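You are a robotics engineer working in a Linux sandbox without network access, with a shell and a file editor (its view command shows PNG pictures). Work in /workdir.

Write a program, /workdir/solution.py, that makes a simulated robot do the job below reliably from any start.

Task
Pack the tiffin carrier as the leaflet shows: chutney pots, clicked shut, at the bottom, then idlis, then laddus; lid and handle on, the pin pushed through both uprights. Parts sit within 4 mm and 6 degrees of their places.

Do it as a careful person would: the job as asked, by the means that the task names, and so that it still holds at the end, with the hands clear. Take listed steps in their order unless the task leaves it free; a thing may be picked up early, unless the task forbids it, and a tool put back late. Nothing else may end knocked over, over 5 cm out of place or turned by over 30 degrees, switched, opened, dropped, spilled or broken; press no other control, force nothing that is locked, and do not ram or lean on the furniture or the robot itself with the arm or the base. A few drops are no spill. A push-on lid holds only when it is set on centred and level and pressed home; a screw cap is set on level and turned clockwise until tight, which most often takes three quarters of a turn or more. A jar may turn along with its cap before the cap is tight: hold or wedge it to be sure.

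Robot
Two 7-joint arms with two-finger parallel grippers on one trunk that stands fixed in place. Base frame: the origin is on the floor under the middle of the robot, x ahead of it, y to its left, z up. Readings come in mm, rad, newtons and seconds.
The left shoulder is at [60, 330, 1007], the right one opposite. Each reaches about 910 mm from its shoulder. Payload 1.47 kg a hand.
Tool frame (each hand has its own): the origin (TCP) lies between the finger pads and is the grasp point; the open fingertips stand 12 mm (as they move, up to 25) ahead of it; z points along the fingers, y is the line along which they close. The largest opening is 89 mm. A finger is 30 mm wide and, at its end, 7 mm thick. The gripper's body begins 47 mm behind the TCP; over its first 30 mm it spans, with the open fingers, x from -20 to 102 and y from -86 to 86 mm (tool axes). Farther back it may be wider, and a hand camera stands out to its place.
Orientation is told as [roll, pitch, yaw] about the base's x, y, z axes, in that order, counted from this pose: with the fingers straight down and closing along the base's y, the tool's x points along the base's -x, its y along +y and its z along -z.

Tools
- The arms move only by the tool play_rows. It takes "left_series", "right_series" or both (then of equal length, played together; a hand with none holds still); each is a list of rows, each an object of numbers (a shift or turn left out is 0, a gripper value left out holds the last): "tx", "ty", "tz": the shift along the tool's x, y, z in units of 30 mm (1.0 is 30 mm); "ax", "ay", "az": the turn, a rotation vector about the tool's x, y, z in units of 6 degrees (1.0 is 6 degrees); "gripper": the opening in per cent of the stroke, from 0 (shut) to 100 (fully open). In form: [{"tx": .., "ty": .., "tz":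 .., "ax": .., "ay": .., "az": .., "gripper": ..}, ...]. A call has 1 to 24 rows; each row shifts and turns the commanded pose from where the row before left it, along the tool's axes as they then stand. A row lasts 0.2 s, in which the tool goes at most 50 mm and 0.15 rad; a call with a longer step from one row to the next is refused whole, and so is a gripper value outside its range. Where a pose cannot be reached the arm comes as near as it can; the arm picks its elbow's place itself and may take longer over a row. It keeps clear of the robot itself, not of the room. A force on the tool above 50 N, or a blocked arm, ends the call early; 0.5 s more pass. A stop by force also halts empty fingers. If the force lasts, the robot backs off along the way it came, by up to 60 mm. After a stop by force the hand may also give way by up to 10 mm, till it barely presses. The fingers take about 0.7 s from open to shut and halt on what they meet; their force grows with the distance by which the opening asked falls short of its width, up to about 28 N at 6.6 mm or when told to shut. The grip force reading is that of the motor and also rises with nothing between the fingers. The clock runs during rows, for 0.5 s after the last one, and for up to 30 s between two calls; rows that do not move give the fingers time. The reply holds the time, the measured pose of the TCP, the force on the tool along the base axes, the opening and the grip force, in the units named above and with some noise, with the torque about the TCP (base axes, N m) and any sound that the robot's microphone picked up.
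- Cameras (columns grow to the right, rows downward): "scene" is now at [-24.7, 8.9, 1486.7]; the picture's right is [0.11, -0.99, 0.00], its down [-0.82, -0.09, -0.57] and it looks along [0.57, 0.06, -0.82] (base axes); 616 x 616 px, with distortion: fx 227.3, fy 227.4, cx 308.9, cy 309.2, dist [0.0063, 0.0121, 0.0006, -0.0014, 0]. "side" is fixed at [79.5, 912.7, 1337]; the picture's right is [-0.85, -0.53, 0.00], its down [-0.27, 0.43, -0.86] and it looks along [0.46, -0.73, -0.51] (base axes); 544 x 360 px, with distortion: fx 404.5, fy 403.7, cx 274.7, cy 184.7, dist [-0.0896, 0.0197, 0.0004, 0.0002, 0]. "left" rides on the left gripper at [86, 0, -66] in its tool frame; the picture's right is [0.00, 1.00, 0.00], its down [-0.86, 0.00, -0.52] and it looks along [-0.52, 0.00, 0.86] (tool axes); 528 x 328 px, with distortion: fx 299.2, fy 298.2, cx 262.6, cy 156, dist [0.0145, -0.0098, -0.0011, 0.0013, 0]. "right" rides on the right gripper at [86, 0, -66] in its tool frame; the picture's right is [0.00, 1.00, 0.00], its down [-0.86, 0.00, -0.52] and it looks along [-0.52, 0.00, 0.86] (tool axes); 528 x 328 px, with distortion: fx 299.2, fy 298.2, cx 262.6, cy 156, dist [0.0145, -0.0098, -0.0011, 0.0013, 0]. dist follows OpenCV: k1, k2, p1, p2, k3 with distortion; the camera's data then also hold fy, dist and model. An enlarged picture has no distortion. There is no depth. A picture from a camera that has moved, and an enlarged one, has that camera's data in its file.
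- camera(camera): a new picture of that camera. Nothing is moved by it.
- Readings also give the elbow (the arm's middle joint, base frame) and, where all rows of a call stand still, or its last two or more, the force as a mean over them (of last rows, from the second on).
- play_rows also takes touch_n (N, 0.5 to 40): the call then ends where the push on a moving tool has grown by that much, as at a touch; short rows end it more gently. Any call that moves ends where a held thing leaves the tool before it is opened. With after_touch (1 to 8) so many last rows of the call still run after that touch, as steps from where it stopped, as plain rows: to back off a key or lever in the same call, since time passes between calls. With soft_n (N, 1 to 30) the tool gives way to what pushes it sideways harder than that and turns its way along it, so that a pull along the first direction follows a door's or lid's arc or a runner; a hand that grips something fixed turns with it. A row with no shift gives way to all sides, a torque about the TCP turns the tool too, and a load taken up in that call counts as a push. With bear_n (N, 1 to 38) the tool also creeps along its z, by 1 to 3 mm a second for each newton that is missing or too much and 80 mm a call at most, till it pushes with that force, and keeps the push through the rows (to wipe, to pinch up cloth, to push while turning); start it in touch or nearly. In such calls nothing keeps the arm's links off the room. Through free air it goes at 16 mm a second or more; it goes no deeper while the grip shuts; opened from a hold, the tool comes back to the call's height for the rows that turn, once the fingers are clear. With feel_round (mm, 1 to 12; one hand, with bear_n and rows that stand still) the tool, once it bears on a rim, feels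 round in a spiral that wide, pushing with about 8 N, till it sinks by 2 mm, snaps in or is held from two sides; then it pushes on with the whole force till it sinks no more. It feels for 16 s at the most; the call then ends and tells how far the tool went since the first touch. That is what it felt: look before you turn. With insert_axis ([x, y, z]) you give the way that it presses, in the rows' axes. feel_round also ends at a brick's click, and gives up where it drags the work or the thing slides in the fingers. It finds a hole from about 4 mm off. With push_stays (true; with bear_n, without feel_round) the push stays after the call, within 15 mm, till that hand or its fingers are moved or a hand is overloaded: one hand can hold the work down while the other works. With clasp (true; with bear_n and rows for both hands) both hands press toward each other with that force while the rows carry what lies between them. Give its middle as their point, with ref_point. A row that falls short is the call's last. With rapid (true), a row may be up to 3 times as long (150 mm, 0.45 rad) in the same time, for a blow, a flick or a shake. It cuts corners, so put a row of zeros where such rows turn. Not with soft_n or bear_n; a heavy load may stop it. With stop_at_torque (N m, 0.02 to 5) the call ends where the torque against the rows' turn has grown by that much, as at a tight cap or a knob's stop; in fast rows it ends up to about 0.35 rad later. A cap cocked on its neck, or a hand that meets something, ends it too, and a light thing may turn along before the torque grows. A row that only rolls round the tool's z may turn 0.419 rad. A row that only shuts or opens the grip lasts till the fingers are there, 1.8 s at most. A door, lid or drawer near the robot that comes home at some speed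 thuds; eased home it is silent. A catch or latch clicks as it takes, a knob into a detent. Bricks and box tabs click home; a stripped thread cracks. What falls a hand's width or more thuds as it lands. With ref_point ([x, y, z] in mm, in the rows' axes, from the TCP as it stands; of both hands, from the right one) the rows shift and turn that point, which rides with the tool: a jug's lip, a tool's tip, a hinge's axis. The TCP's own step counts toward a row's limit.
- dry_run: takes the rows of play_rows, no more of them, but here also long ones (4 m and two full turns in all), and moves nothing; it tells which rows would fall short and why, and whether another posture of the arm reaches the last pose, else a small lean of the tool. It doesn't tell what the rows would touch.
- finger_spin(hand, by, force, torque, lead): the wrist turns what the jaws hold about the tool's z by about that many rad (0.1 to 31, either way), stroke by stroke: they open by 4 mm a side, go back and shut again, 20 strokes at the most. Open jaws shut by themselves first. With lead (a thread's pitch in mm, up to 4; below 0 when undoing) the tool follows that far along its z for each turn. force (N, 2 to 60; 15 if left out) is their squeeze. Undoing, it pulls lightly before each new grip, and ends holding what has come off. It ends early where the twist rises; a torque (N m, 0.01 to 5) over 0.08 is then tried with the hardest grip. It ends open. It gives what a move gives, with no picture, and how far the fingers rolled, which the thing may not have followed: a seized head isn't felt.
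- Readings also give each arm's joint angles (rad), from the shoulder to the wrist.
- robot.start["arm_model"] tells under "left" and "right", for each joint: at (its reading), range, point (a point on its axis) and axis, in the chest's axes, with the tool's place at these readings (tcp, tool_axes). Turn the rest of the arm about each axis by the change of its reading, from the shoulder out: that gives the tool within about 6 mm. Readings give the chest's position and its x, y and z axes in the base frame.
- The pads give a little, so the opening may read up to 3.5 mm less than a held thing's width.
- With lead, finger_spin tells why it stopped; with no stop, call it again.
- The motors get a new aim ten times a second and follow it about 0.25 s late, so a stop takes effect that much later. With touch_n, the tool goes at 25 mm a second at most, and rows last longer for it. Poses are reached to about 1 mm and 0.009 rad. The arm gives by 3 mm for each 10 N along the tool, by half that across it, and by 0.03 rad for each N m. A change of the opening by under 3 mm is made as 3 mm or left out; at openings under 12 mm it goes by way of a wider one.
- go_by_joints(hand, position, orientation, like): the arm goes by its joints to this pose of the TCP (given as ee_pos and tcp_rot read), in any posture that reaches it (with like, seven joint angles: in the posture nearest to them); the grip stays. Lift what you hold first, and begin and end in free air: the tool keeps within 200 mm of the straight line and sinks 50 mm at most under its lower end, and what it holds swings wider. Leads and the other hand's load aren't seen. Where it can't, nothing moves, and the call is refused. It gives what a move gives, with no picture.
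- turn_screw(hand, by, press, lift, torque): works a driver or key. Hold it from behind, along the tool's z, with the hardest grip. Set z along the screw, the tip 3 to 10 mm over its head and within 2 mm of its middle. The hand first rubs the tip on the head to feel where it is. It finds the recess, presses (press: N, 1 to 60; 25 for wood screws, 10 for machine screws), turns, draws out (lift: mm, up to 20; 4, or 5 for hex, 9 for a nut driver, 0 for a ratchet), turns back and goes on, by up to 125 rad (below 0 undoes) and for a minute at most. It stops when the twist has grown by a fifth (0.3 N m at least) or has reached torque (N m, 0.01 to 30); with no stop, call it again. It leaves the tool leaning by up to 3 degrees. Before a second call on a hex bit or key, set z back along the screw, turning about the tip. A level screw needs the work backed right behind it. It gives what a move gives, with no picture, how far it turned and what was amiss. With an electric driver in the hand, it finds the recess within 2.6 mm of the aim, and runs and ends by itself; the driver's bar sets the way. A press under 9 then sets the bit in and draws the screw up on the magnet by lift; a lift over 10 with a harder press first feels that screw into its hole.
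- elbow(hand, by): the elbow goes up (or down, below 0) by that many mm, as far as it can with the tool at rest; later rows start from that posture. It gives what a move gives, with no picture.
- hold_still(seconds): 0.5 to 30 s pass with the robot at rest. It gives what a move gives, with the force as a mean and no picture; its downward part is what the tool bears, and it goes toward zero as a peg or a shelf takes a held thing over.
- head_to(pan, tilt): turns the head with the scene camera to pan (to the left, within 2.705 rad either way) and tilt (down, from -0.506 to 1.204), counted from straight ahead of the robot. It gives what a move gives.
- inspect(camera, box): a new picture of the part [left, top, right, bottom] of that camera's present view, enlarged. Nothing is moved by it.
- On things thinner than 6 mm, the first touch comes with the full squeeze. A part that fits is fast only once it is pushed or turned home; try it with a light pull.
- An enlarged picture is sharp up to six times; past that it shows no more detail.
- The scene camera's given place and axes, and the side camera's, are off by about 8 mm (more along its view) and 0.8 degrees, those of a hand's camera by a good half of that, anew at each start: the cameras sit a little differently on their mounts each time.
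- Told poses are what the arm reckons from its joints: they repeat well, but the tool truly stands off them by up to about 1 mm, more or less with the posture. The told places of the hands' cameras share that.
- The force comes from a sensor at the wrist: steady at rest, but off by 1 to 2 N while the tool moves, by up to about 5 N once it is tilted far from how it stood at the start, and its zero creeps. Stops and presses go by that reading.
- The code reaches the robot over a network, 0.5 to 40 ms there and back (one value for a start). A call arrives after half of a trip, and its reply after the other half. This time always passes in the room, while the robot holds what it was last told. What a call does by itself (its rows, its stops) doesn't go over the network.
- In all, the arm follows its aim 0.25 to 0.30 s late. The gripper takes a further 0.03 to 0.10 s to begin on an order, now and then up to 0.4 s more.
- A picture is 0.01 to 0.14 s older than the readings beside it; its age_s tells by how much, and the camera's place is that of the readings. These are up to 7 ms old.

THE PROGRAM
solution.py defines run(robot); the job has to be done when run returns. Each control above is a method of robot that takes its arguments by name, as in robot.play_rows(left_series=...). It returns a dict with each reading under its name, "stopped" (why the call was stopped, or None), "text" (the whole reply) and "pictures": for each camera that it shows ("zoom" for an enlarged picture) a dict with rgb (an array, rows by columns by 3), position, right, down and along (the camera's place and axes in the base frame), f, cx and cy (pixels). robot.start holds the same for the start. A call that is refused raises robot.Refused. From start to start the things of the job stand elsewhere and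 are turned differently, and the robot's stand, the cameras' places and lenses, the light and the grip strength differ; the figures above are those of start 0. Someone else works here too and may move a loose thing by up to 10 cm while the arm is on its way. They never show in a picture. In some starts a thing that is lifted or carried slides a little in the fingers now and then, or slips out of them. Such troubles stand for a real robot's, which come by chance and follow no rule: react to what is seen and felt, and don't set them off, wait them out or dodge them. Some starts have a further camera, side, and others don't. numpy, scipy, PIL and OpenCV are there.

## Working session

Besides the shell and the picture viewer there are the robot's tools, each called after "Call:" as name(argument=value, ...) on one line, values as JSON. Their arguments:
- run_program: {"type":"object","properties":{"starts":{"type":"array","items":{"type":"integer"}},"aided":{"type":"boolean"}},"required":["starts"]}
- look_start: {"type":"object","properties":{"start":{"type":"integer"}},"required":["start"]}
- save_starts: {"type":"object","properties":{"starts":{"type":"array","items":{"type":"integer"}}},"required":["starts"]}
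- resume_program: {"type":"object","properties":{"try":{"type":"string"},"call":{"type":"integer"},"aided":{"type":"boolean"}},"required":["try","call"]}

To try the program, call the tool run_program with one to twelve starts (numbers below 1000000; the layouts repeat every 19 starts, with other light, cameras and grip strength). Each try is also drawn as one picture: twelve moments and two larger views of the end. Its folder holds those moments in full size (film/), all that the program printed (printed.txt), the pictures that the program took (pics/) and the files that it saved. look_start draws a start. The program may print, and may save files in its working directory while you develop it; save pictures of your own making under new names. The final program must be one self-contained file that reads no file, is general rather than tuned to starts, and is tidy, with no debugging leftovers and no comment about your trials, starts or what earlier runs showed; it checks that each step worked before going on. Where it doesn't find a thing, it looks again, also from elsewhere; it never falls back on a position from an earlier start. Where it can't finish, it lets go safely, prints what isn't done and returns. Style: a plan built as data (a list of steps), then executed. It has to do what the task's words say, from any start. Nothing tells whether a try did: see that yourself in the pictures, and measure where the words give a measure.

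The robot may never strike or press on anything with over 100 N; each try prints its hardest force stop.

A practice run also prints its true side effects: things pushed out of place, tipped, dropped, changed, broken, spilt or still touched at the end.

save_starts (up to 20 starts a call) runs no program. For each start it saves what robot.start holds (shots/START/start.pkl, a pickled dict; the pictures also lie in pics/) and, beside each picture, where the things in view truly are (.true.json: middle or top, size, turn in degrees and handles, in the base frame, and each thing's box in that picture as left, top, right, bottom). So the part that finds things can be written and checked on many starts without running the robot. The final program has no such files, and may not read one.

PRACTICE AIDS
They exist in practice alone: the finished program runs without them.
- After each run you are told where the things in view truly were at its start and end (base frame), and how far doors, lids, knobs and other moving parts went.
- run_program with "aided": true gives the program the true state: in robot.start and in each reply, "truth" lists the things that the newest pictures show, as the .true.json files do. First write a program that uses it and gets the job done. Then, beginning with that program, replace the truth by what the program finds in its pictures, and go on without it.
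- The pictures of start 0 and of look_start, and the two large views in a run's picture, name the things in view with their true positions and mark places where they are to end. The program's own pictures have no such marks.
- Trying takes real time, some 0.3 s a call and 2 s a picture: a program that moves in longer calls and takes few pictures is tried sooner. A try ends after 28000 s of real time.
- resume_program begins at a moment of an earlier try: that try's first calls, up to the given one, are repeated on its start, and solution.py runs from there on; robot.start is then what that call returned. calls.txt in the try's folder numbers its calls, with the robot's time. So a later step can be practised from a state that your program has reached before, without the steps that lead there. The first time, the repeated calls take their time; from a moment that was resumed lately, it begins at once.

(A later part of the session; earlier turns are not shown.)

```bash
cd /workdir; cat src/g_job.py
```

```text
# ---------------------------------------------------------------- the job

ATTEMPTS = 7
CROSS = np.array([[0, 0, 0], [1, 0, 0], [-1, 0, 0], [0, 1, 0], [0, -1, 0]])
NUDGES = {"cap": 1.2 * CROSS, "tin": 1.6 * CROSS, "lid": 1.6 * CROSS, "handle": 1.4 * CROSS}    # tries round the aim
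PIN_STANDOFF = 12.0                            # of its tip from the first upright, while it is lined up
PIN_PITCHES = (0.0, 0.0, -0.9, 0.9)            # tries with its tip a little higher and lower
CARRIER_TOP = block([-85, -60, 130], [180, 60, 190], 60)


@dataclass
class Load:
    """A thing in a hand."""
    arm: Arm
    thing: Thing
    inside: Pose                               # the thing in the tool frame

    @property
    def points(self):
        return self.inside(np.vstack(SOLIDS[self.thing.kind])[::5])


class Job:
    """The robot at its table. The public methods are the actions of the plan."""

    def __init__(self, robot):
        readings = dict(robot.start)
        self.arms = [Arm(robot, readings, side) for side in ("left", "right")]
        self.eyes, self.world, self.load = Eyes(robot), None, None
        self.tries = collections.Counter()     # how often each step has been begun
        self.poses = collections.defaultdict(list)                  # the tool poses at which each step has been tried
        self.placed = {}                       # for each step, the thing that was let go at its place
        self.done = set()

    # ---- moving about

    def _load_of(self, arm):
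        return self.load.points if self.load and self.load.arm is arm else None

    def _fly(self, arm, goal, opening=None):
        """Goes up, across over everything, and down to a pose."""
        world = self.world
        here, there = (arm.within_reach(max(pose, cruising(world, pose, self._load_of(arm)), key=lambda p: p.p[2]))
                       for pose in (arm.aim, goal))
        arm.drive(arm.reachable_route(here))
        arm.roam(off_wall(world, arm, here), off_wall(world, arm, there), opening=opening)
        arm.roam(there, goal)

    def _park(self, arm):
        home = np.array([380.0, np.sign(arm.shoulder[1]) * 340.0, 1200.0])
        if np.linalg.norm(arm.pose.p - home) < 30.0:
            return
        if self.world is None and abs(arm.aim.p[1]) > 450.0:
            arm.swing_up(home[2] + 60.0)       # the hand may hang over the wall beside the table, or behind it
        goal = tool_pose(home, 120.0 if arm.twist(arm.pose) < 0 else 240.0)
        if self.world:
            self._fly(arm, goal)
        else:
            arm.roam(goal)

    def _travel(self, arm, goal, opening=None):
        """Goes to a pose, with the other arm out of the way."""
        for other in self.arms:
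            if other is not arm:
                self._park(other)
        if apart(arm.aim.p, goal.p) < 12.0 and arm.aim.angle_to(goal) < 8.0:
            arm.go(goal, opening=opening)
        else:
            self._fly(arm, goal, opening)

    def _hover(self, arm, tool, higher=0.0, opening=None):
        """Goes to the height of passage over a tool pose."""
        self._travel(arm, arm.within_reach(cruising(self.world, tool, self._load_of(arm)).raised(higher)), opening)

    def clear_hands(self, _step=None):
        for arm in self.arms[::-1]:
            self._park(arm)

    # ---- looking

    def look_at_table(self, step):
        """Calibrates the cameras and finds the things."""
        self.world = None
        self.eyes.mounting.clear()
        self.clear_hands()
        tiles = [self.eyes.by_head(strip) for strip in TABLE_STRIPS]
        self.eyes.learn_tint("scene", tiles)
        front, right = table_top(tiles, TABLE_HEIGHT)[:, :2].min(0)
        self.arms[1].ledge = np.array([right, TABLE_HEIGHT + WALL_HEIGHT])
        middle = np.array([np.clip(front + 170.0, 430.0, 530.0) + 25.0 * ((self.tries[step] - 1) % 3), 60.0, TABLE_HEIGHT])
        views, heights = [], []
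        for arm in self.arms:
            seen, height = self.eyes.calibrate(arm, middle + [0, np.sign(arm.shoulder[1]) * 235.0, 0])
            views, heights = views + seen[::2], heights + [height]
            self._park(arm)
        middle[2] = np.mean(heights)
        self.eyes.mounting["scene"] = calibrate_head(tiles, views, middle)
        self.world = World(table_top(tiles, middle[2]))
        self.world.take_in(tiles)
        self._look_around(*SIGNS)
        if not self.world.packed("frame"):
            raise Trouble("the frame was not found")

    def _look_around(self, *kinds):
        """Looks for missing things with the hand cameras, all over the table."""
        world = self.world
        front, right = world.top[:, :2].min(0)
        for x, y in ((330, 120), (330, 450), (130, 450), (130, 120), (130, -100), (130, right + 220), (330, right + 220), (330, -100)):
            if any(world.missing[kind] for kind in kinds):
                for arm, pose in vantages(world, [self.arms[int(y < 0)]], [front + x, y, world.z], 380.0, leans=(20, 0))[:1]:
                    self._travel(arm, pose, STROKE)
                    world.take_in([self.eyes.by_hand(arm)])

    def _survey(self):
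        """Finds the carrier and all loose things anew, from the head."""
        self.clear_hands()
        world, tiles = self.world, [self.eyes.by_head(strip) for strip in TABLE_STRIPS]
        frame, world.things = world.frame, world.loose("leaflet") + world.packed()
        if not world.measure_carrier(tiles, 9.0):
            if world.packed("tin"):
                world.measure_carrier(tiles, 110.0, 45.0)
            else:
                world.things.remove(frame)     # the bare frame is told from the lid and the tins by the scan
        world.take_in(tiles)
        if not world.packed():
            world.things.append(frame)
        self._face_frame()

    def _face_frame(self):
        """The frame looks the same from both ends; its x is taken to point to the side of the pin's knob."""
        frame = self.world.frame
        if not self.world.packed("pot") and abs(wrap(frame.pose.yaw - CARRIER_YAW)) > 90.0:
            frame.pose = frame.pose * standing([0, 0, 0], 180.0)

    def _picture(self, arm, clouds, margin):
        """A hand camera's picture of these solids, with the hand's load left out."""
        view = self.eyes.by_hand(arm, surround(clouds, margin))
        if self._load_of(arm) is not None:
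            view.hide([(view.tool * self.load.inside)(cloud) for cloud in SOLIDS[self.load.thing.kind]], 1.5)
        return view

    def _look_at_carrier(self, arm, reach=7.0, turn=4.0):
        """Measures the carrier from where the hand is. Returns the picture."""
        world = self.world
        clouds = [world.tier.pose(circle(TIN_OUTER, TIN_HEIGHT if world.tier.kind == "tin" else 4.0, 1.0))]
        if arm.pose.p[2] > world.skyline:
            clouds.append(world.frame.pose(block([-64, -8, 170], [64, 8, 180])))
        view = self._picture(arm, clouds, reach)
        if not world.measure_carrier([view], reach, turn):
            raise Trouble("the carrier is not where it was")
        return view

    def _overlook(self, step):
        """Measures the carrier from above, from another side at each try of the step. Returns the picture."""
        choice = vantages(self.world, self.arms, self.world.frame.pose.p + 120.0 * UP, 260.0)
        arm, pose = choice[2 * (self.tries[step] - 1) % max(len(choice), 1)]
        self._travel(arm, pose, STROKE)
        return self._look_at_carrier(arm)

    def _find(self, arm, thing, reach=8.0, turn=6.0):
        """Measures a thing from where the hand is. Returns whether it was there."""
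        return self.world.find(self._picture(arm, thing.solids, reach + 6.0), thing, reach, turn)

    def _measure_load(self):
        """Checks that the load is still held, and looks how a hard one sits in the fingers. Returns whether it slid."""
        load = self.load
        kind, grip = load.thing.kind, GRIPS[load.thing.kind]
        if not self._holding():
            raise Trouble(f"the {kind} slipped from the fingers")
        if kind in FOOD:
            return False
        view = self.eyes.by_hand(load.arm, surround([load.arm.pose(load.points)], 6.0))
        pivot = standing(view.tool([0, 0, tip_ahead(grip.width) - grip.tips]), tool_angles(view.tool)[0])
        pose, sureness = in_fingers(view, kind, view.tool * load.inside, pivot)
        if sureness < 0.22:
            raise Trouble(f"the {kind} is not in the fingers as it should be")
        before, load.inside = load.inside, view.tool.inverse() * pose
        return load.inside.p[2] - before.p[2] > 2.0 or load.inside.angle_to(before) > 3.0

    # ---- taking and giving

    def _close(self, arm, kind):
        """Shuts the fingers on a thing: fully on a hard one, and on food till they just hold it."""
        width = GRIPS[kind].width
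        if kind not in FOOD:
            arm.grip(0.0, wait=1)
            if abs(arm.width - width) > (2.0 if kind == "frame" else 3.5):
                raise Trouble(f"the fingers did not close on the {kind}")
            return
        asked = width - 2.0
        for _ in range(8):
            arm.grip(asked, wait=3)
            squeeze = self._steady_squeeze(arm)
            if squeeze > (0.6 if arm.width - asked > 0.8 else 1.05):       # jaws that fall short by a millimetre press hard
                return
            asked -= np.clip(1.0 - squeeze / 1.6, 0.35, 1.0)
            arm.grip(asked + 9.0)              # the fingers make no step as small as that
        raise Trouble(f"the fingers did not find the {kind}")

    @staticmethod
    def _steady_squeeze(arm):
        """The grip force, once two readings agree."""
        readings = []
        while len(readings) < 2 or (abs(readings[-1] - readings[-2]) > 0.6 and len(readings) < 5):
            arm.rest()
            readings.append(arm.squeeze)
        return np.mean(readings[-2:])

    def _holding(self):
        arm, kind = self.load.arm, self.load.thing.kind
        if kind in FOOD:
            return arm.squeeze > 0.6 or self._steady_squeeze(arm) > 0.3
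        return arm.squeeze > 0.5 and arm.width > GRIPS[kind].width - 4.0

    def _grasp(self, move):
        arm, thing = move.arm, move.thing
        self._travel(arm, (thing.pose * move.grasp).raised(LIFT), move.opening)
        if not self._find(arm, thing):
            raise Trouble(f"the {thing.kind} is not where it was")
        goal = thing.pose * move.grasp
        if arm.feel(goal, via=[goal.raised(LIFT - 8.0)]) > 2.5:
            raise Trouble(f"the fingers met something on their way to the {thing.kind}")
        self._close(arm, thing.kind)
        inside = arm.pose.inverse() * thing.pose
        inside.p[1] = move.grasp.inverse().p[1]                  # the fingers have centred it
        self.load, thing.packed = Load(arm, thing, inside), thing.packed and thing.kind in SMALL

    def _pick(self, move):
        self._grasp(move)
        move.arm.go(move.arm.aim.raised(LIFT), speed=120.0)
        if not self._holding():
            raise Trouble(f"the {move.thing.kind} slipped from the fingers")

    def _let_go(self, height):
        """Lets go of the load, which rests at that height, and lifts the hand off."""
        load, self.load = self.load, None
        pose, load.thing.packed = load.arm.pose * load.inside, load.thing in self.placed.values()
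        self.world.note(load.thing, standing([*pose.p[:2], height], pose.yaw))
        load.arm.grip(load.arm.width + GRIPS[load.thing.kind].release, wait=1)
        load.arm.go(load.arm.within_reach(load.arm.aim.raised(LIFT)), speed=120.0)

    def _set_down(self, place):
        """Sets the load down at a place where it can stand."""
        arm, soft = self.load.arm, self.load.thing.kind in FOOD
        goal = place * self.load.inside.inverse()
        self._travel(arm, goal.raised(LIFT))
        arm.feel(goal, 2.5 if soft else 4.0, beyond=0.0 if soft else 3.0)
        self._let_go(place.p[2])

    def empty_hands(self):
        """Lifts the hands out of where they are, and puts back what they hold."""
        for arm in self.arms:
            arm.aim = arm.pose
            if self.world and self.world.packed() and arm.aim.p[2] < self.world.skyline + 20.0:
                if self._load_of(arm) is None and arm.squeeze > 0.5:
                    arm.grip(arm.width + 6.0, wait=1)
                arm.follow(arm.route(arm.within_reach(arm.aim.raised(30.0)), speed=80.0))
        if self.load and self._holding():
            self._set_down(self.load.thing.pose)
        self.load = None

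    def recover(self):
        """Gets ready for another try."""
        self.empty_hands()
        if self.world and self.world.packed():
            self._survey()

    # ---- standing the carrier

    def stand_carrier(self, _step):
        """Carries the frame, with what is in it, to where both hands can work on it."""
        world, goal = self.world, carrier_spot(self.world, self.arms)
        if apart(goal.p, world.frame.pose.p) > 1.0 or abs(wrap(goal.yaw - world.frame.pose.yaw, 180)) > 8.0:
            for looked in (False, True):
                plan = plan_carry(world, self.arms, goal)
                if plan is None:
                    raise Trouble("no hand can carry the frame")
                arm, hold, way = plan
                self._hover(arm, way[0] * hold, 0.0 if looked else 30.0, GRIPS["frame"].room)
                self._look_at_carrier(arm)
            start = world.frame.pose * hold
            if arm.feel(start, via=[start.raised(36.0)]) > 2.5:
                raise Trouble("the fingers met something on their way to the upright")
            self._close(arm, "frame")
            try:
                arm.drive(arm.route(start.raised(6.0), speed=20.0) + [(pose * hold).raised(6.0) for pose in way[1:]])
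            finally:
                arm.feel(arm.aim.raised(start.p[2] - arm.aim.p[2] - 1.0), beyond=6.0)
                arm.grip(GRIPS["frame"].room, wait=1)
                moved = arm.pose * hold.inverse()
                world.move_carrier(world.frame, standing([*moved.p[:2], world.z], moved.yaw))
            self._hover(arm, arm.aim, 30.0)
            self._look_at_carrier(arm, 9.0, 8.0)
        self._face_frame()

    # ---- packing

    def _choose(self, step, arms):
        """The easiest way for one of these arms to do a step; a thing that is out of reach is fetched first."""
        world, seat = self.world, self.world.seat(step)
        if step not in self.placed and not world.loose(step.kind):
            self._look_around(step.kind)
        things = [self.placed[step]] if step in self.placed else world.loose(step.kind)
        if not things:
            raise Trouble(f"no {step.kind} was found")
        things.sort(key=lambda thing: apart(thing.pose.p, seat.p))
        for thing in things:
            if move := plan_move(world, arms, thing, seat, self.poses[step]):
                self.poses[step] += [thing.pose * move.grasp, seat * move.spin * move.grasp]
                return move
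        for place in free_spots(world, self.arms, things[0])[:12:3] if step not in self.placed else ():
            fetch = plan_move(world, self.arms, things[0], place)
            if fetch and plan_move(world, arms, Thing(step.kind, place * fetch.spin), seat):
                self._pick(fetch)
                self._set_down(place * fetch.spin)
                if move := plan_move(world, arms, things[0], seat):
                    return move
        if not world.packed("lid"):
            self.stand_carrier(step)
        raise Trouble(f"no hand can bring the {step.kind} to its place")

    def _aim(self, step, move):
        """The tool's pose that puts the load in its place."""
        seat = self.world.seat(step)
        if step.kind == "cap" and not (pot := self.world.pot_at(seat)).shut:
            seat = Pose([*self.world.room_for_cap(pot), seat.p[2]], seat.R)
        return seat * move.spin * self.load.inside.inverse()

    def _sight(self, step, move):
        """Measures the load and its place from where the hand is."""
        arm, world = move.arm, self.world
        if self._measure_load() and step.kind in SMALL and self.tries[step] < 4:
            raise Trouble(f"the {step.kind} slid in the fingers")
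        self._look_at_carrier(arm)
        if step.kind == "cap" and arm.pose.p[2] < world.skyline and not (pot := world.pot_at(world.seat(step))).shut:
            self._find(arm, pot, 3.0, 0.0)
        if clearance(self._aim(step, move), hand_boxes(round(arm.width)), np.vstack(world.frame.solids)) < -1.0:
            raise Trouble(f"the {step.kind} has turned in the fingers too far for the hand to pass the uprights")

    def _lower(self, step, move):
        """Lowers the load into its place, trying a little aside where it rests too high. Returns whether it is down."""
        arm, seat, via = move.arm, self._aim(step, move), []
        if step.kind in SMALL:
            inward, clear = self.world.inward(step.kind, self.world.seat(step)), SOLIDS[step.kind][0][:, 2].max() + 3.0
            arm.settle(seat.raised(LIFT - 5.0).shifted(inward))
            via = [seat.raised(clear + 4.0).shifted(inward), seat.raised(clear)]
        if step.kind in FOOD:                  # it may hang a little lower in the light grip
            return arm.feel(seat.raised(0.5), 2.5, via=via) < 6.5
        for nudge in NUDGES.get(step.kind, CROSS[:1]):
            goal = seat.shifted(turned(tool_angles(seat)[0]) @ nudge)
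            if not via:
                arm.settle(goal.raised(arm.aim.p[2] - goal.p[2]))
            short, via = arm.feel(goal, beyond=6.0, via=via), []
            down = short < (3.0 if step.kind in SMALL else 2.1)
            if down or (step.kind in SMALL and short > 9.0):
                return down
            arm.go(arm.aim.raised(6.0), speed=60.0)
        return False

    def _snap_shut(self, arm, cap):
        """Presses a cap that lies on its pot home with the shut fingers. Returns whether it clicked."""
        yaw, lean, _ = tool_angles(arm.aim)
        tool = tool_pose(cap.pose([0, 0, CAP_HEIGHT]), yaw, lean) * Pose([np.clip(2.0 * lean, -10, 10), 0, -tip_ahead(0.0)])
        self._travel(arm, tool.raised(LIFT), 0.0)
        snapped = -5.0 < arm.feel(tool, beyond=6.0) < 3.5 and arm.press(28.0)
        arm.go(arm.aim.raised(LIFT), speed=120.0)
        return snapped

    def _release(self, step):
        """Lets go of the load at the step's place."""
        self.placed[step] = self.load.thing
        self._let_go(self.world.seat(step).p[2])

    def _bring(self, step):
        """Takes a thing to the step's place; a cap is clicked shut there."""
        world, move = self.world, self._choose(step, self.arms)
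        arm = move.arm
        if step.kind not in SMALL:
            self._hover(arm, world.seat(step) * move.spin * move.grasp, 25.0, 60.0)
            self._look_at_carrier(arm)
        self._pick(move)
        for _ in range(2):
            self._hover(arm, self._aim(step, move))
            self._sight(step, move)
            if step.kind in SMALL:
                self._travel(arm, self._aim(step, move).raised(LIFT))
                self._sight(step, move)
            if self._lower(step, move):
                break
        else:
            raise Trouble(f"the {step.kind} does not go down into its place")
        if step.kind == "cap":
            pot = world.pot_at(world.seat(step))
            pot.shut = pot.shut or arm.press(20.0)
            self._release(step)
            pot.shut = pot.shut or self._snap_shut(arm, move.thing)
        else:
            self._release(step)

    def _near_seat(self, step):
        """Whether a step's thing is near enough to its place; later tries may use up more of the 4 mm."""
        pose, seat = self.placed[step].pose, self.world.seat(step)
        askew = 0.0 if step.kind in ROUND else abs(wrap(pose.yaw - seat.yaw, 180))
        return apart(pose.p, seat.p) < min(2.75 + 0.25 * self.tries[step], 3.9) and askew < 5.0

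    def _in_place(self, step):
        """Looks whether the step's thing sits in its place. Its neighbours' steps are undone where they do not."""
        world, thing, view = self.world, self.placed[step], self._overlook(step)
        for other, neighbour in self.placed.items():
            if other is not step and neighbour in world.contents and world.find(view, neighbour, needed=0.45):
                if not self._near_seat(other):
                    self.done.discard(other)
        if thing is world.tier:
            if step.kind == "tin":
                world.measure_lugs(view)
        elif not (world.find(view, thing) or step.kind in SMALL and world.find(view, thing, reach=None)):
            if step.kind in SMALL or not thing.packed:
                del self.placed[step]
                world.things = [other for other in world.things if other is not thing]
            return False
        thing.checked = self._near_seat(step) and (step.kind != "cap" or world.pot_at(world.seat(step)).shut)
        return thing.checked

    def pack(self, step):
        """Sees to it that a thing sits in its place in the carrier."""
        world = self.world
        if step.kind in SMALL and step not in self.placed and self.tries[step] > 1 and world.missing[step.kind]:
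            self.placed[step] = Thing(step.kind, world.seat(step), packed=True)        # it may have fallen into the tin
            world.things.append(self.placed[step])
        if step in self.placed and self._in_place(step):
            return
        if step.kind in SMALL or step not in self.placed or self.tries[step] > 2:      # a large part first gets another look
            self._bring(step)
            if self._in_place(step):
                return
        raise Trouble(f"the {step.kind} is not seen to sit in its place")

    # ---- the pin

    def _watch(self, from_above):
        """A picture of the carrier's top, from the left hand or else from the head; the carrier is measured in it."""
        world, (watcher, holder) = self.world, self.arms
        hand = [holder.pose(block(*corners, 8.0)) for corners in hand_boxes(round(holder.width))]
        frame, top = world.frame.pose, world.frame.pose(CARRIER_TOP)
        if from_above:
            choice = vantages(world, [watcher], frame([30, 0, HOLE_HEIGHT]), 300.0, range(180, 281, 20), (0, 15, 30))
            choice = [pose for _, pose in choice if clearance(pose, hand_boxes(STROKE), np.vstack(hand)) > 15.0]
            if not choice:
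                raise Trouble("the left hand finds no place to watch the pin from")
            self._fly(watcher, min(choice, key=lambda pose: abs((frame.inverse() * pose)(LENS.p)[1]) // 40.0), STROKE)
            view = self.eyes.by_hand(watcher, top)
        self._park(watcher)
        view = (view if from_above else self.eyes.by_head(top)).without(hand)
        if not world.measure_carrier([view], 8.0):
            raise Trouble("the carrier is not where it was")
        return view

    def _measure_pin(self):
        """Checks from the side that the pin has not tipped in the fingers, and measures from above how it lies in them."""
        load, view = self.load, self._watch(from_above=False)
        if not self._holding():
            raise Trouble("the pin slipped from the fingers")
        tool, pin = load.arm.pose, load.arm.pose * load.inside
        pins = [Pose(tool.p, pin.R @ turned(pitch=pitch) @ pin.R.T) * pin.shifted(-tool.p) for pitch in np.arange(-12, 12.1, 0.75)]
        level, tipped = (fit([view], shaft_outline, pose, (0, 0, 3, 0, 1, 0))
                         for pose in (pin, search(view, shaft_outline, pins, square(6.0, 1.5, [UP]))))
        if tipped[0].angle_to(pin) > 3.0 and tipped[1] > level[1] + 0.15:
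            load.inside = tool.inverse() * tipped[0]
            raise Trouble("the pin has tipped in the fingers")
        view = self._watch(from_above=True)
        pin = search(view, shaft_outline, spun(pin, 3.0, 0.5), square(3.0, 0.75, [pin.R[:, 1]]), 0.75)
        pin, support, _ = fit([view], pin_outline, pin, (0.3, 2, 0, 0, 0, 2), 1.5)
        if support < 0.25:
            raise Trouble("the pin is not seen clearly")
        load.inside = tool.inverse() * pin

    def _thread(self, arm, start, goal):
        """Pushes the pin gently to its goal, or draws it back if it meets something. Returns whether it is through."""
        length, along, free = np.linalg.norm(goal.p - start.p), unit(goal.p - start.p), arm.rest()
        holes = PIN_STANDOFF + np.array([0.0, 2 * UPRIGHT])
        depths = [depth for depth in np.arange(0, length, 1.5) if depth % 4.5 == 0 or np.abs(depth - holes).min() < 7.0]
        way, stops = [start.toward(goal, depth / length) for depth in [*depths, length]], [-np.inf]
        with contextlib.suppress(*FAULTS):
            for _ in range(5):
                if not arm.follow([pose for pose in way if (pose.p - arm.pose.p) @ along > 0.5], touch_n=2.5):
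                    self._watch(from_above=False)
                    return True
                push = (free - arm.rest()) @ along
                stops.append(arm.pose.p @ along)
                if push > 2.0 or stops[-1] < stops[-2] + 2.0:
                    break
        arm.go(start, speed=60.0)
        return False

    def _insert(self, step):
        """Takes the pin with the right hand and pushes it through, under the eye of the left."""
        def tool(offset):
            return self.world.seat(step) * offset * self.load.inside.inverse()

        arm, drawn = self.arms[1], Pose([step.spot.p[0] - PIN_TIP - UPRIGHT - PIN_STANDOFF, 0, 0])
        self._pick(self._choose(step, [arm]))
        self._hover(arm, tool(drawn), 25.0)
        self._watch(from_above=False)
        self._travel(arm, tool(drawn))
        for pitch in PIN_PITCHES:
            self._measure_pin()
            start = tool(drawn * Pose([0, 0, 0], turned(pitch=pitch)))
            lined_up = np.linalg.norm(start.p - arm.pose.p) < 5.0 and start.angle_to(arm.pose) < 3.0
            arm.settle(start)
            if lined_up and self._thread(arm, start, tool(Pose([0, 0, 0]))):
                return self._release(step)
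        raise Trouble("the pin does not go through the uprights")

    def _slide_pin(self, step):
        """Takes the pin that is in the uprights by its knob again, and slides it to its place."""
        arm, seat = self.arms[1], self.world.seat(step)
        move = self._choose(step, [arm])
        way = seat.R[:, 0] * ((seat.p - move.thing.pose.p) @ seat.R[:, 0])
        self._grasp(move)
        try:
            arm.feel(arm.aim.shifted(way), 3.0)
        finally:
            self._release(step)

    def lock(self, step):
        """Sees to it that the pin is through both uprights."""
        if step not in self.placed:
            self._insert(step)
        elif self.tries[step] % 2 and not self._near_seat(step):
            self._slide_pin(step)
        self._park(self.arms[1])
        view = self._watch(from_above=True).without(solids_of(self.world.packed("handle"))[1:2])
        seat, pin = self.world.seat(step), self.placed[step]
        pose = search(view, pin_outline, [seat], square(20.0, 1.5, [seat.R[:, 0]]))
        pin.pose, support, _ = fit([view], pin_outline, pose, (5, 1, 0, 0, 0, 1))
        if support < 0.3 or not self._near_seat(step):
            raise Trouble("the pin is not seen to sit in its place")


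# ---------------------------------------------------------------- the plan

@dataclass(frozen=True, eq=False)
class Step:
    name: str
    action: object
    kind: str = None
    spot: Pose = None                          # the thing's place in the frame


def tin(level):
    return Step(f"put tin {level + 1} in the frame", Job.pack, "tin", Pose([0, 0, FRAME_FLOOR + level * TIN_PITCH]))


def three(verb, kind, level, radius, over_floor=0.0):
    height = FRAME_FLOOR + level * TIN_PITCH + TIN_FLOOR + over_floor
    return [Step(f"{verb} {kind} {number}", Job.pack, kind, standing(radius * heading(azimuth) + height * UP, azimuth))
            for number, azimuth in enumerate((90, 210, 330), 1)]


PLAN = [
    Step("look at the table", Job.look_at_table),
    Step("stand the frame within reach", Job.stand_carrier),
    tin(0),
    *three("pack", "pot", 0, 29.6),
    *three("click on", "cap", 0, 29.6, POT_HEIGHT - 5.0),
    Step("stand the carrier within reach of the tray", Job.stand_carrier),
    tin(1),
    *three("pack", "idli", 1, 29.3),
    tin(2),
    *three("pack", "laddu", 2, 24.0),
    Step("put the lid on", Job.pack, "lid", Pose([0, 0, 135.0])),
    Step("put the handle on", Job.pack, "handle", Pose([0, 0, 154.0])),
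    Step("push the pin through", Job.lock, "pin", standing([82.2, 0, HOLE_HEIGHT], 180.0)),
    Step("clear the hands", Job.clear_hands),
]


def attempt(job, step, after_trouble):
    """Tries a step once. Returns whether it is done."""
    job.tries[step] += 1
    try:
        if after_trouble:
            job.recover()
        step.action(job, step)
    except FAULTS as fault:
        print(f"{step.name}: {fault}")
        return False
    job.done.add(step)
    return True


def carry_out(job, plan):
    """Works on the first step that is not done, till none is left or one has failed too often. Returns those left."""
    well = True
    while (left := [step for step in plan if step not in job.done]) and job.tries[left[0]] < ATTEMPTS:
        well = attempt(job, left[0], after_trouble=not well)
    return left


def run(robot):
    job = Job(robot)
    left = carry_out(job, PLAN)
    if not left:
        print("The carrier is packed.")
        return
    for action in (job.empty_hands, job.clear_hands):
        with contextlib.suppress(*FAULTS):
            action()
    print("Not done:", "; ".join(step.name for step in left))
```

```bash
cd /workdir; cat src/e_world.py src/f_plan.py
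```

```text
# ---------------------------------------------------------------- the cameras and what they have seen

TABLE_HEIGHT = 740.0                           # a first guess; the calibration measures it
HEAD_TURN = {"pan": 0.1, "tilt": 0.95}
TABLE_STRIPS = [block([230, y0, TABLE_HEIGHT], [930, y1, TABLE_HEIGHT], 400) for y0, y1 in ((-660, -160), (-220, 300), (240, 760))]
CALIBRATION_LOOKS = ((380, 60, 0), (370, 60, 20), (370, 180, 20), (390, 180, 0), (370, 300, 20), (380, 300, 0))
MARGINS = {"frame": 2.0, "tin": 0.1, "leaflet": 8.0, "wall": 8.0}            # that the hand keeps from these things
INWARD = {"pot": 2.0, "cap": 3.0, "idli": 3.0}                   # off the tin's wall, while passing its rim


class Eyes:
    """Takes enlarged pictures, and knows how each camera sits and how it shows the table."""

    def __init__(self, robot):
        self.robot, self.lenses = robot, dict(robot.start["pictures"])
        self.mounting, self.tint, self.head = {}, {}, None

    def take(self, camera, box=None, **corrections):
        rows, columns = self.lenses[camera]["rgb"].shape[:2]
        box = [0, 0, columns, rows] if box is None else [int(round(side)) for side in box]
        picture = self.robot.inspect(camera=camera, box=box)["pictures"]["zoom"]
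        return View({**picture, **corrections}, self.mounting.get(camera), self.tint.get(camera))

    def box_round(self, camera, where, points):
        """The part of a camera's view that just holds the points, with the camera at that pose."""
        lens = self.lenses[camera]
        size = np.array(lens["rgb"].shape[1::-1], float)
        local = (where * self.mounting.get(camera, Pose([0, 0, 0]))).inverse()(points)
        spots = np.array([lens["cx"], lens["cy"]]) + lens["f"] * local[:, :2] / np.maximum(local[:, 2:], 1.0)
        low, high = np.clip(spots.min(0), 0, size), np.clip(spots.max(0), 0, size)
        half = size * np.clip(((high - low) / size).max(), 1 / 6, 1.0) / 2
        middle = np.clip((low + high) / 2, half, size - half)
        return [*(middle - half), *(middle + half)]

    def by_head(self, points):
        """The head camera's picture of the points."""
        if self.head is None:
            self.robot.head_to(**HEAD_TURN)
            self.robot.hold_still(seconds=1.0)
            self.head = self.take("scene").told
        return self.take("scene", self.box_round("scene", self.head, points))

    def by_hand(self, arm, points=None, box=None):
        """A hand camera's picture of the points, or of a box of its view, with the fingers left out."""
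        arm.rest()                             # a picture is a little older than the readings beside it
        part = box if points is None else self.box_round(arm.side, arm.pose * LENS, points)
        view = self.take(arm.side, part, position=arm.pose(LENS.p))
        view.tool, view.opening = view.told * LENS.inverse(), arm.width
        if box is None:
            view.hide([view.tool(block(*corners, 100)) for corners in finger_boxes(arm.width)], 0.5)
        return view

    def learn_tint(self, camera, views):
        self.tint[camera] = table_colour([view.rgb for view in views])
        for view in views:
            view.table = self.tint[camera]

    def calibrate(self, arm, target):
        """Calibrates an arm's camera over a spot of the table. Returns the views and the table's height."""
        views, fingers = [], None
        for distance, yaw, lean in CALIBRATION_LOOKS[::1 if arm.twist(arm.pose) < 0 else -1]:
            arm.roam(viewpoint(target, distance, yaw, lean), opening=60.0)
            views.append(self.by_hand(arm, box=[44, 0, 484, 273]))
            fingers = fingers or self.by_hand(arm, box=[114, 140, 414, 328])
        self.learn_tint(arm.side, views)
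        self.mounting[arm.side], height = calibrate_hand(views, fingers, target)
        return views, height


def surround(clouds, margin):
    """The points of these clouds, spread out by a margin."""
    return np.vstack([cloud + margin * heading(angle) for cloud in clouds for angle in range(0, 360, 60)])


def solids_of(things):
    return [solid for thing in things for solid in thing.solids]


class World:
    """The table and the things on it."""

    def __init__(self, top):
        self.top, self.things = top, []
        self.wall = Thing("wall", standing([600, top[:, 1].min() + 5.0, self.z]))

    @property
    def z(self):
        return self.top[0, 2]

    def loose(self, kind):
        return [thing for thing in self.things if thing.kind == kind and not thing.packed]

    def packed(self, *kinds):
        return [thing for thing in self.things if thing.packed and (not kinds or thing.kind in kinds)]

    @property
    def frame(self):
        return self.packed("frame")[0]

    @property
    def tier(self):
        """The uppermost of the frame, the tins in it and the lid."""
        return max(self.packed("frame", "tin", "lid"), key=lambda thing: thing.pose.p[2])

    @property
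    def contents(self):
        """What is to be seen in the uppermost tin."""
        covered = [self.pot_at(cap.pose) for cap in self.packed("cap")]
        return [thing for thing in self.packed(*SMALL) if thing.pose.p[2] > self.tier.pose.p[2] and thing not in covered]

    @property
    def missing(self):
        """How many of each kind are not accounted for."""
        return {kind: sign.count - sum(thing.kind == kind for thing in self.things) for kind, sign in SIGNS.items()}

    @property
    def skyline(self):
        return self.z + (FRAME_HEIGHT + 34.0 if self.packed("handle") else FRAME_HEIGHT)

    def from_wall(self, place):
        return place[1] - self.wall.pose.p[1]

    def obstacles(self, place, but=None):
        """The things round a place, the nearest first: the points of each, and the margin to keep from them."""
        found = []
        for thing in [*self.things, self.wall]:
            cloud = np.vstack(thing.solids)
            cloud = cloud[np.linalg.norm((cloud - place)[:, :2], axis=1) < 100.0 + 1.2 * (cloud[:, 2] - place[2])]
            if len(cloud) and thing is not but:
                found.append((cloud, MARGINS.get(thing.kind, 0.0)))
        return sorted(found, key=lambda entry: np.linalg.norm(entry[0] - place - 40.0 * UP, axis=1).min())

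    def room_chart(self, but):
        """A chart of how far each spot of the table lies from its edge and from all things but these."""
        chart = Chart(self.top.min(0) - 10, self.top.max(0) + 10, 2.0)
        free = cv2.fillConvexPoly(np.zeros(chart.shape, np.uint8), np.int32((self.top[:, :2] - chart.low) / 2.0), 1)
        for thing in self.things:
            if thing not in but:
                cv2.fillConvexPoly(free, np.int32(np.round((thing.footprint - chart.low) / 2.0)), 0)
        room = 2.0 * cv2.distanceTransform(free, cv2.DIST_L2, 5)
        return lambda places: sample(room, (np.asarray(places)[..., :2] - chart.low) / 2.0)

    # ---- places in the carrier

    def seat(self, step):
        """Where a step's thing belongs. A tin has some play in the frame, and what lies in it shares that."""
        share = 0.5 if step.kind in FOOD else 1.0 if step.kind in SMALL else 0.0
        play = (self.tier.pose.p - self.frame.pose.p) * [1, 1, 0]
        return self.frame.pose.shifted(share * play) * step.spot

    def inward(self, kind, place):
        return INWARD.get(kind, 0.0) * heading(bearing(self.tier.pose.p - place.p))

    def pot_at(self, place):
        return min(self.packed("pot"), key=lambda pot: apart(pot.pose.p, place.p))

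    def room_for_cap(self, pot):
        """The spot near a pot's middle at which a cap best clears its neighbours and the tin's wall."""
        def away(thing):
            return np.linalg.norm((spots - thing.pose.p)[:, :2], axis=1)

        spots = pot.pose.p + square(3.0, 0.15)
        gaps = [away(other) - 2 * CAP_RADIUS for other in self.packed("pot") if other is not pot]
        gaps = np.array([TIN_INNER - CAP_RADIUS - away(self.tier), *gaps])
        return spots[np.argmin(0.3 * away(pot) ** 2 + np.sum(np.minimum(gaps - 1.0, 0) ** 2, 0)), :2]

    # ---- measuring

    def note(self, thing, pose):
        """Notes where a thing is; a shut pot goes with its cap."""
        if thing.kind == "cap" and thing.packed and (pot := self.pot_at(pose)).shut:
            pot.pose = standing([*pose.p[:2], pot.pose.p[2]])
        thing.pose = pose

    def find(self, view, thing, reach=8.0, turn=6.0, needed=0.3):
        """Measures a thing near where it was, or, with no reach, anywhere in its tin. Returns whether it was seen."""
        pose = thing.pose if reach else Pose([*self.tier.pose.p[:2], thing.pose.p[2]], thing.pose.R)
        if thing.packed and thing.kind in SMALL:
            limit = apart(pose.p, view.camera.p) + 10.0 if reach else np.inf
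            view = view.without(solids_of(other for other in self.contents if other is not thing
                                          and other.pose.p[2] > pose.p[2] - 2 and apart(other.pose.p, view.camera.p) < limit), 0.5)
            view.confine(self.tier.pose(circle(TIN_INNER - 1.0, TIN_HEIGHT)))
            view.by_hue = thing.kind != "cap"
        pose, sureness = locate([view], thing.kind, pose, reach or 36.0, turn)
        seen = sureness > max(needed, 0.6 * SIGNS[thing.kind].sure)
        if seen:
            self.note(thing, pose)
        return seen

    def move_carrier(self, thing, pose):
        """Notes that a packed thing is now at that pose, and all others with it."""
        change = standing(pose.p, pose.yaw) * standing(thing.pose.p, thing.pose.yaw).inverse()
        for other in self.packed():
            other.pose = change * other.pose

    def measure_carrier(self, views, reach=6.0, turn=4.0):
        """Measures the carrier's place by its uppermost tier, then its turn. Returns whether it was there."""
        outline = {"frame": disc_outline, "tin": rim_outline, "lid": lid_outline}[self.tier.kind]
        bared = [view.without(solids_of(self.packed("handle", "pin")), 0.5) for view in views]
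        pose, support, share = centre(bared, outline, self.tier.pose, reach)
        if support < (0.3 if reach < 20.0 else 0.4) or share * len(views) < 0.15:
            return False
        self.move_carrier(self.tier, pose)
        by_plate = any(handle.checked for handle in self.packed("handle"))
        measure, views = (self.measure_plate, views) if by_plate else (self.measure_uprights, bared)
        return measure(views, turn, 0.32) or measure(views, 90.0, 0.45)

    def measure_uprights(self, views, turn, needed):
        """Measures the frame by its uprights, as far as they are in view. Returns False if they are seen not to be there."""
        tier, frame = self.tier, self.frame
        above = FRAME_FLOOR if tier is frame else tier.pose.p[2] - self.z + (TIN_HEIGHT if tier.kind == "tin" else 6.0)
        outline, pose = functools.partial(upright_outline, above=above, crest=4.5), frame.pose
        tops = [pose(block([x, -7, 174], [x, 7, FRAME_HEIGHT])) for x in (-UPRIGHT, UPRIGHT)]
        shows_turn = tier is frame or all(best_view(views, top).shows(top).mean() > 0.4 for top in tops)
        play = np.array([1.0, 0.35]) * (0.01 if tier is frame else 1.0)          # of the frame round its tier
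        if shows_turn:
            turns = spun(Pose([*tier.pose.p[:2], self.z], pose.R), turn, 0.8)
            pose = search(best_view(views, np.vstack(tops)), outline, turns, square(2.0, 1.0, (play * pose.R[:, :2]).T), 1.0)
        pose, support, share = fit(views, outline, pose, (*play, 0, 0, 0, 3.0 if shows_turn else 0.01), reach=1.3)
        if share * len(views) < 0.25:
            return turn < 90.0
        if support > needed:
            self.move_carrier(frame, Pose(frame.pose.p, pose.R))
            frame.pose = pose
        return support > needed or not shows_turn

    def measure_plate(self, views, turn, needed):
        """Measures the carrier by its handle's plate, whose slots hold the uprights. Returns whether that was seen."""
        handle, frame = self.packed("handle")[0], self.frame
        views = [view.without(handle.solids[1:] + solids_of(self.packed("pin")), 0.5) for view in views]
        pose = search(best_view(views, handle.solids[0]), plate_outline, spun(handle.pose, turn, 1.0), square(2.0, 1.0), 1.0)
        pose, support, _ = fit(views, plate_outline, pose, (2, 2, 0, 0, 0, 3), reach=1.2)
        if support > needed:
            self.move_carrier(handle, pose)
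            frame.pose = standing([*pose.p[:2], self.z], frame.pose.yaw + wrap(pose.yaw - frame.pose.yaw, 180))
        return support > needed

    def measure_lugs(self, view):
        """Measures how the uppermost tin is turned."""
        tin, view = self.tier, view.without(self.frame.solids[1:], 0.5)
        near, far = (fit([view], lug_outline, pose, (0, 0, 0, 0, 0, 2), 1.5)
                     for pose in (tin.pose, search(view, lug_outline, spun(tin.pose, 45.0, 1.0))))
        tin.pose = (far if far[1] > max(near[1] + 0.1, 0.4) else near)[0]

    def take_in(self, views):
        """Adds the missing things that the views show."""
        for view in views:
            view.hide(solids_of(self.packed() + self.loose("leaflet")), 2.0)
        for thing in scan(views, self.top, self.missing, self.things):
            thing.packed = thing.kind == "frame"
            self.things.append(thing)
        for tray, kind in itertools.product(self.loose("tray"), FOOD):
            for food in self.loose(kind):
                food.pose = Pose([*food.pose.p[:2], self.z + TRAY_FLOOR * (tray.gap_to(food.pose.p) < 0)], tray.pose.R)
# ---------------------------------------------------------------- planning grasps

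EASY_REACH = 620.0                             # from a shoulder, seen from above
CARRIER_YAW = -90.0                            # the pin then goes in from the right
ALL_ROUND = tuple(range(0, 360, 15))


@dataclass(frozen=True)
class Grip:
    """How a kind of thing is held."""
    width: float
    height: float                              # of the grasp point, over the thing's origin
    tips: float                                # how far the fingertips reach past the grasp point
    stations: tuple = ((0, 0, 0),)             # x and y of the grasp point, and the tool's yaw
    spins: tuple = ALL_ROUND                   # turns that leave the thing as it was
    leans: tuple = (0, -4, 4, -8, 8, -12, 12, -16, 16, -22, 22)
    rolls: tuple = (0,)
    shifts: tuple = (0,)                       # of the fingers along their own width
    ground: float = -99.0                      # the fingertips' corners stay above this height
    room: float = 16.0                         # the fingers come down this much wider than the thing
    release: float = 16.0                      # and let go this much wider

    def holds(self):
        """The ways to hold the thing, as the tool's pose in the thing's frame."""
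        for (x, y, yaw), lean, roll, shift in itertools.product(self.stations, self.leans, self.rolls, self.shifts):
            hold = tool_pose([x, y, self.height], yaw, lean, roll) * Pose([shift, 0, self.tips - tip_ahead(self.width)])
            lowest = hold([[-15, 0, tip_ahead(self.width)], [15, 0, tip_ahead(self.width)]])[:, 2].min()
            yield hold.raised(max(0.0, self.ground - lowest))


FACETS = 90.0 + 11.25 * np.arange(-2.5, 3)     # a tin's wall is made of flat strips; the fingers take one by its middle
RIM_STATIONS = tuple((*(56.2 * heading(azimuth))[:2], azimuth + side) for azimuth in FACETS for side in (-90, 90))
GRIPS = {
    "frame": Grip(3, 162, 14, ((UPRIGHT, 0, 90), (UPRIGHT, 0, -90)), (0, 180), (0, -10, 10, -20, 20), room=26),
    "tin": Grip(5.2, 36, 12, RIM_STATIONS, (0, 180), (0, -10, 10, -20, 20), room=22),
    "pot": Grip(44, 22, 8, shifts=(-3, 3), release=4),
    "cap": Grip(49.5, 4, 3, shifts=(-3, 3), ground=0.8, room=14, release=3.6),
    "idli": Grip(48, 13, 7, spins=tuple(range(0, 360, 36)), shifts=(-2.5, 2.5), ground=4, room=9, release=4),
    "laddu": Grip(38, 17, 7, spins=tuple(range(0, 360, 36)), shifts=(-4, 4), room=10, release=4),
    "lid": Grip(48, 15, 3.5, leans=(0, -6, 6, -12, 12), ground=10),
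    "handle": Grip(18, BAR_HEIGHT, 15, spins=(0, 180), leans=(0, -10, 10), rolls=(0, -10, 10, -20, 20), room=20),
    "pin": Grip(16, 0, 13, ((-5, 0, 180),), (0,), (0, -10, 10, -20, 20), (0, -10, 10, -20, 20), ground=-14, room=18, release=12),
}


@dataclass
class Move:
    """One thing's way from where it is to a place."""
    arm: Arm
    thing: Thing
    grasp: Pose                                # the tool in the thing's frame
    opening: float                             # of the fingers as they come down on it
    spin: Pose                                 # the thing in the frame of its place
    cost: float


def clearance(tool, boxes, cloud):
    """How far the points stay from these boxes of the tool frame; below 0 some lie inside."""
    local = np.float32(tool.R.T @ (cloud - tool.p).T)
    local = local[:, np.all((local.T > boxes[:, 0].min(0) - 20) & (local.T < boxes[:, 1].max(0) + 20), 1)]
    if local.size == 0:
        return 20.0
    middles, halves = np.float32(boxes.mean(1)).T, np.float32(boxes[:, 1] - boxes[:, 0]).T / 2
    outside = np.abs(local[:, None] - middles[..., None]) - halves[..., None]
    deepest = float(outside.max(0).min())
    return deepest if deepest < 0 else float(np.sqrt(np.sum(np.maximum(outside, 0) ** 2, 0).min()))


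@functools.lru_cache(maxsize=32)
def hand_boxes(opening):
    return np.vstack([finger_boxes(opening), BODY_BOXES])


def cruising(world, tool, load=None):
    """The tool's pose raised till the fingers, and a load given in the tool frame, pass over everything."""
    points = block([-16, -40, 0], [16, 40, 25], 100) if load is None else np.vstack([load, [0, 0, 25]])
    return tool.raised(world.skyline + 13.0 - tool(points)[:, 2].min())


def off_wall(world, arm, tool):
    """The tool's pose, swung about the shoulder till the arm has room to turn without its elbow meeting the wall."""
    swings = [tool] + [arm.swung(tool, UP, angle) for angle in range(3, 46, 3)]
    return next((pose for pose in swings if world.from_wall(pose.p) > 380.0 or pose.p[2] > world.z + WALL_HEIGHT), swings[-1])


def reaches(world, arm, tool):
    """How easily an arm reaches a pose with its wrist clear of the wall: below 0 it does not."""
    return min(arm.slack(tool), 2 * (world.from_wall(tool([0, 0, -WRIST_BACK])) - WRIST_BULGE - 10.0))


def crowding(tool, boxes, obstacles, give=0.0):
    """How tight it is for the hand among the obstacles, of which those without a margin may give way by so much."""
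    cost = 0.0
    for cloud, margin in obstacles:
        gap = clearance(tool, boxes, cloud) - margin
        if gap < (0.0 if margin else -give):
            return np.inf
        cost += max(0.0, 8.0 / (gap + 2.0) - 0.5) if gap > 0 else 3.5 - 3.0 * gap
    return cost


def straining(world, arm, tool, load, obstacles):
    """How hard it is for an arm to come down to a tool pose with that load; infinite where it cannot."""
    slack = min(reaches(world, arm, tool), arm.slack(tool.raised(LIFT)))
    if slack < 3.0:
        return np.inf
    high, cost = cruising(world, tool, load), 40.0 / (slack + 5.0)
    inward = arm.within_reach(high).p - high.p
    if not inward.any():
        return cost
    boxes = np.vstack([hand_boxes(60.0), [[load.min(0), load.max(0)]]])
    return cost + 0.02 * np.linalg.norm(inward) + crowding(tool.raised(LIFT + 10).shifted(inward), boxes, obstacles)


def plan_move(world, arms, thing, place, failed=()):
    """The least awkward way to bring a thing to a place in one grasp, or None; it shuns tool poses that have failed."""
    def cheapest(pose, turns, opening, obstacles, give, budget):
        """For each arm, the cost and the turn of the best way to hold the thing at that pose."""
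        choice, boxes = {arm: (budget[arm], None) for arm in arms if budget[arm] > 0}, hand_boxes(opening)
        for turn in (standing([0, 0, 0], angle) for angle in turns if choice):
            tool = pose * turn * hold
            tight = crowding(tool, boxes, obstacles, give)
            tight += sum(2.0 for other in failed if apart(tool.p, other.p) < 20.0 and tool.angle_to(other) < 7.0)
            for arm in (arm for arm in choice if tight < choice[arm][0]):
                cost = tight + straining(world, arm, tool, load, obstacles)
                choice[arm] = (cost, turn) if cost < choice[arm][0] else choice[arm]
        return {arm: found for arm, found in choice.items() if found[1]}

    grip, best = GRIPS[thing.kind], None
    at_pick, at_place = world.obstacles(thing.pose.p, thing), world.obstacles(place.p, thing)
    if thing.kind in INWARD and world.frame.gap_to(place.p) < 0:
        at_place.append((np.vstack(world.frame.solids[1:]) - world.inward(thing.kind, place), 1.0))
    spins = ALL_ROUND if thing.kind in ROUND else grip.spins
    opening, give = (grip.width + grip.release, 2.5) if thing.packed else (grip.width + grip.room, 0.5)
    arms = [arm for arm in arms if max(apart(pose.p, arm.shoulder) for pose in (thing.pose, place)) < 860.0]
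    for hold in grip.holds():
        load, ceiling = hold.inverse()(np.vstack(SOLIDS[thing.kind])[::5]), best.cost if best else 1e3
        base = {arm: 0.08 * hold.tilt + 0.01 * max(0.0, apart(thing.pose.p, arm.shoulder) - 500.0) for arm in arms}
        budget = {arm: ceiling - base[arm] for arm in arms}
        placing = cheapest(place, spins, grip.width + grip.release, at_place, 2.5, budget)
        budget = {arm: ceiling - base[arm] - placing[arm][0] if arm in placing else 0.0 for arm in arms}
        for arm, (picking, at) in cheapest(thing.pose, grip.spins, opening, at_pick, give, budget).items():
            cost = base[arm] + placing[arm][0] + picking
            if best is None or cost < best.cost:
                best = Move(arm, thing, at * hold, opening, placing[arm][1] * at.inverse(), cost)
    return best


def free_spots(world, arms, thing):
    """Places on the table where a thing could be set down to be taken anew, the best first."""
    places = world.frame.pose.p + square(300, 20)
    room = world.room_chart([thing])(places) - np.linalg.norm(np.vstack(SOLIDS[thing.kind])[:, :2], axis=1).max()
    stretch = np.array([max(apart(place, arm.shoulder) for arm in arms) for place in places])
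    costs = np.maximum(stretch - EASY_REACH, 0) + 3 * np.maximum(30 - room, 0) + 0.1 * np.linalg.norm(places - thing.pose.p, axis=1)
    return [standing(places[k], CARRIER_YAW).raised(14.0 * (thing.kind == "pin")) for k in np.argsort(costs) if room[k] > 8.0]


def carrier_spot(world, arms):
    """Where the carrier should stand for both hands to work on it; the way there has to be free."""
    start = world.frame.pose.p
    room = world.room_chart(world.packed())
    places = start + square(200, 5)
    ways = start + np.linspace(0, 1, 25)[:, None, None] * (places - start)
    radius = 68.0 if world.packed("tin") else 64.5
    free = room(ways).min(0) >= min(radius + 4.0, room(start[None])[0] - 0.5)
    costs = sum(np.maximum(np.linalg.norm((places - arm.shoulder)[:, :2], axis=1) - EASY_REACH, 0) ** 2 / 50 for arm in arms)
    costs += np.maximum(radius + 25 - room(places), 0) ** 2 / 20 + 0.05 * np.linalg.norm(places - start, axis=1)
    costs[len(places) // 2] -= 12.0
    return standing(places[np.where(free, costs, np.inf).argmin()], CARRIER_YAW)


def plan_carry(world, arms, goal):
    """The arm, its hold on an upright, and the carrier's poses on the way to goal; or None."""
    start, grip, best = world.frame.pose, GRIPS["frame"], (np.inf, None)
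    obstacles = [np.vstack(thing.solids) for thing in world.things if not thing.packed]
    for turn in (wrap(goal.yaw - start.yaw, 180), wrap(goal.yaw - start.yaw + 180, 360)):
        rows = max(np.linalg.norm(goal.p - start.p) / 10.0, abs(turn) / 4.0)
        way = [standing(start.p + s * (goal.p - start.p), start.yaw + s * turn) for s in [0, *gently(rows)]]
        for arm, hold, spin in itertools.product(arms, grip.holds(), grip.spins):
            hold = standing([0, 0, 0], spin) * hold
            tools = [pose * hold for pose in way]
            slack = min(reaches(world, arm, tool) for tool in [*tools[::2], tools[0].raised(40), tools[-1].raised(40)])
            cost = 40.0 / (slack + 5.0) + 0.15 * hold.tilt + 0.01 * abs(turn) if slack > 3.0 else np.inf
            if cost < best[0] and min(clearance(tool, hand_boxes(30), c) for tool in tools[::3] for c in obstacles) > 8.0:
                best = (cost, (arm, hold, way))
    return best[1]


def vantages(world, arms, target, distance, yaws=range(0, 360, 20), leans=(20,)):
    """Arms and tool poses from which a hand camera sees a target; first those that are near and easy to reach."""
    found = []
    for arm, yaw, lean in itertools.product(arms, yaws, leans):
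        pose = viewpoint(target, distance, yaw, lean)
        slack = reaches(world, arm, pose)
        if slack > 8.0 and cruising(world, pose).p[2] < pose.p[2]:
            way = 0.3 * np.linalg.norm(pose.p - arm.aim.p) + 0.5 * abs(arm.twist(pose) - arm.twist(arm.aim))
            found.append((way + 1000.0 / slack, arm, pose))
    return [entry[1:] for entry in sorted(found, key=lambda entry: entry[0])]
```

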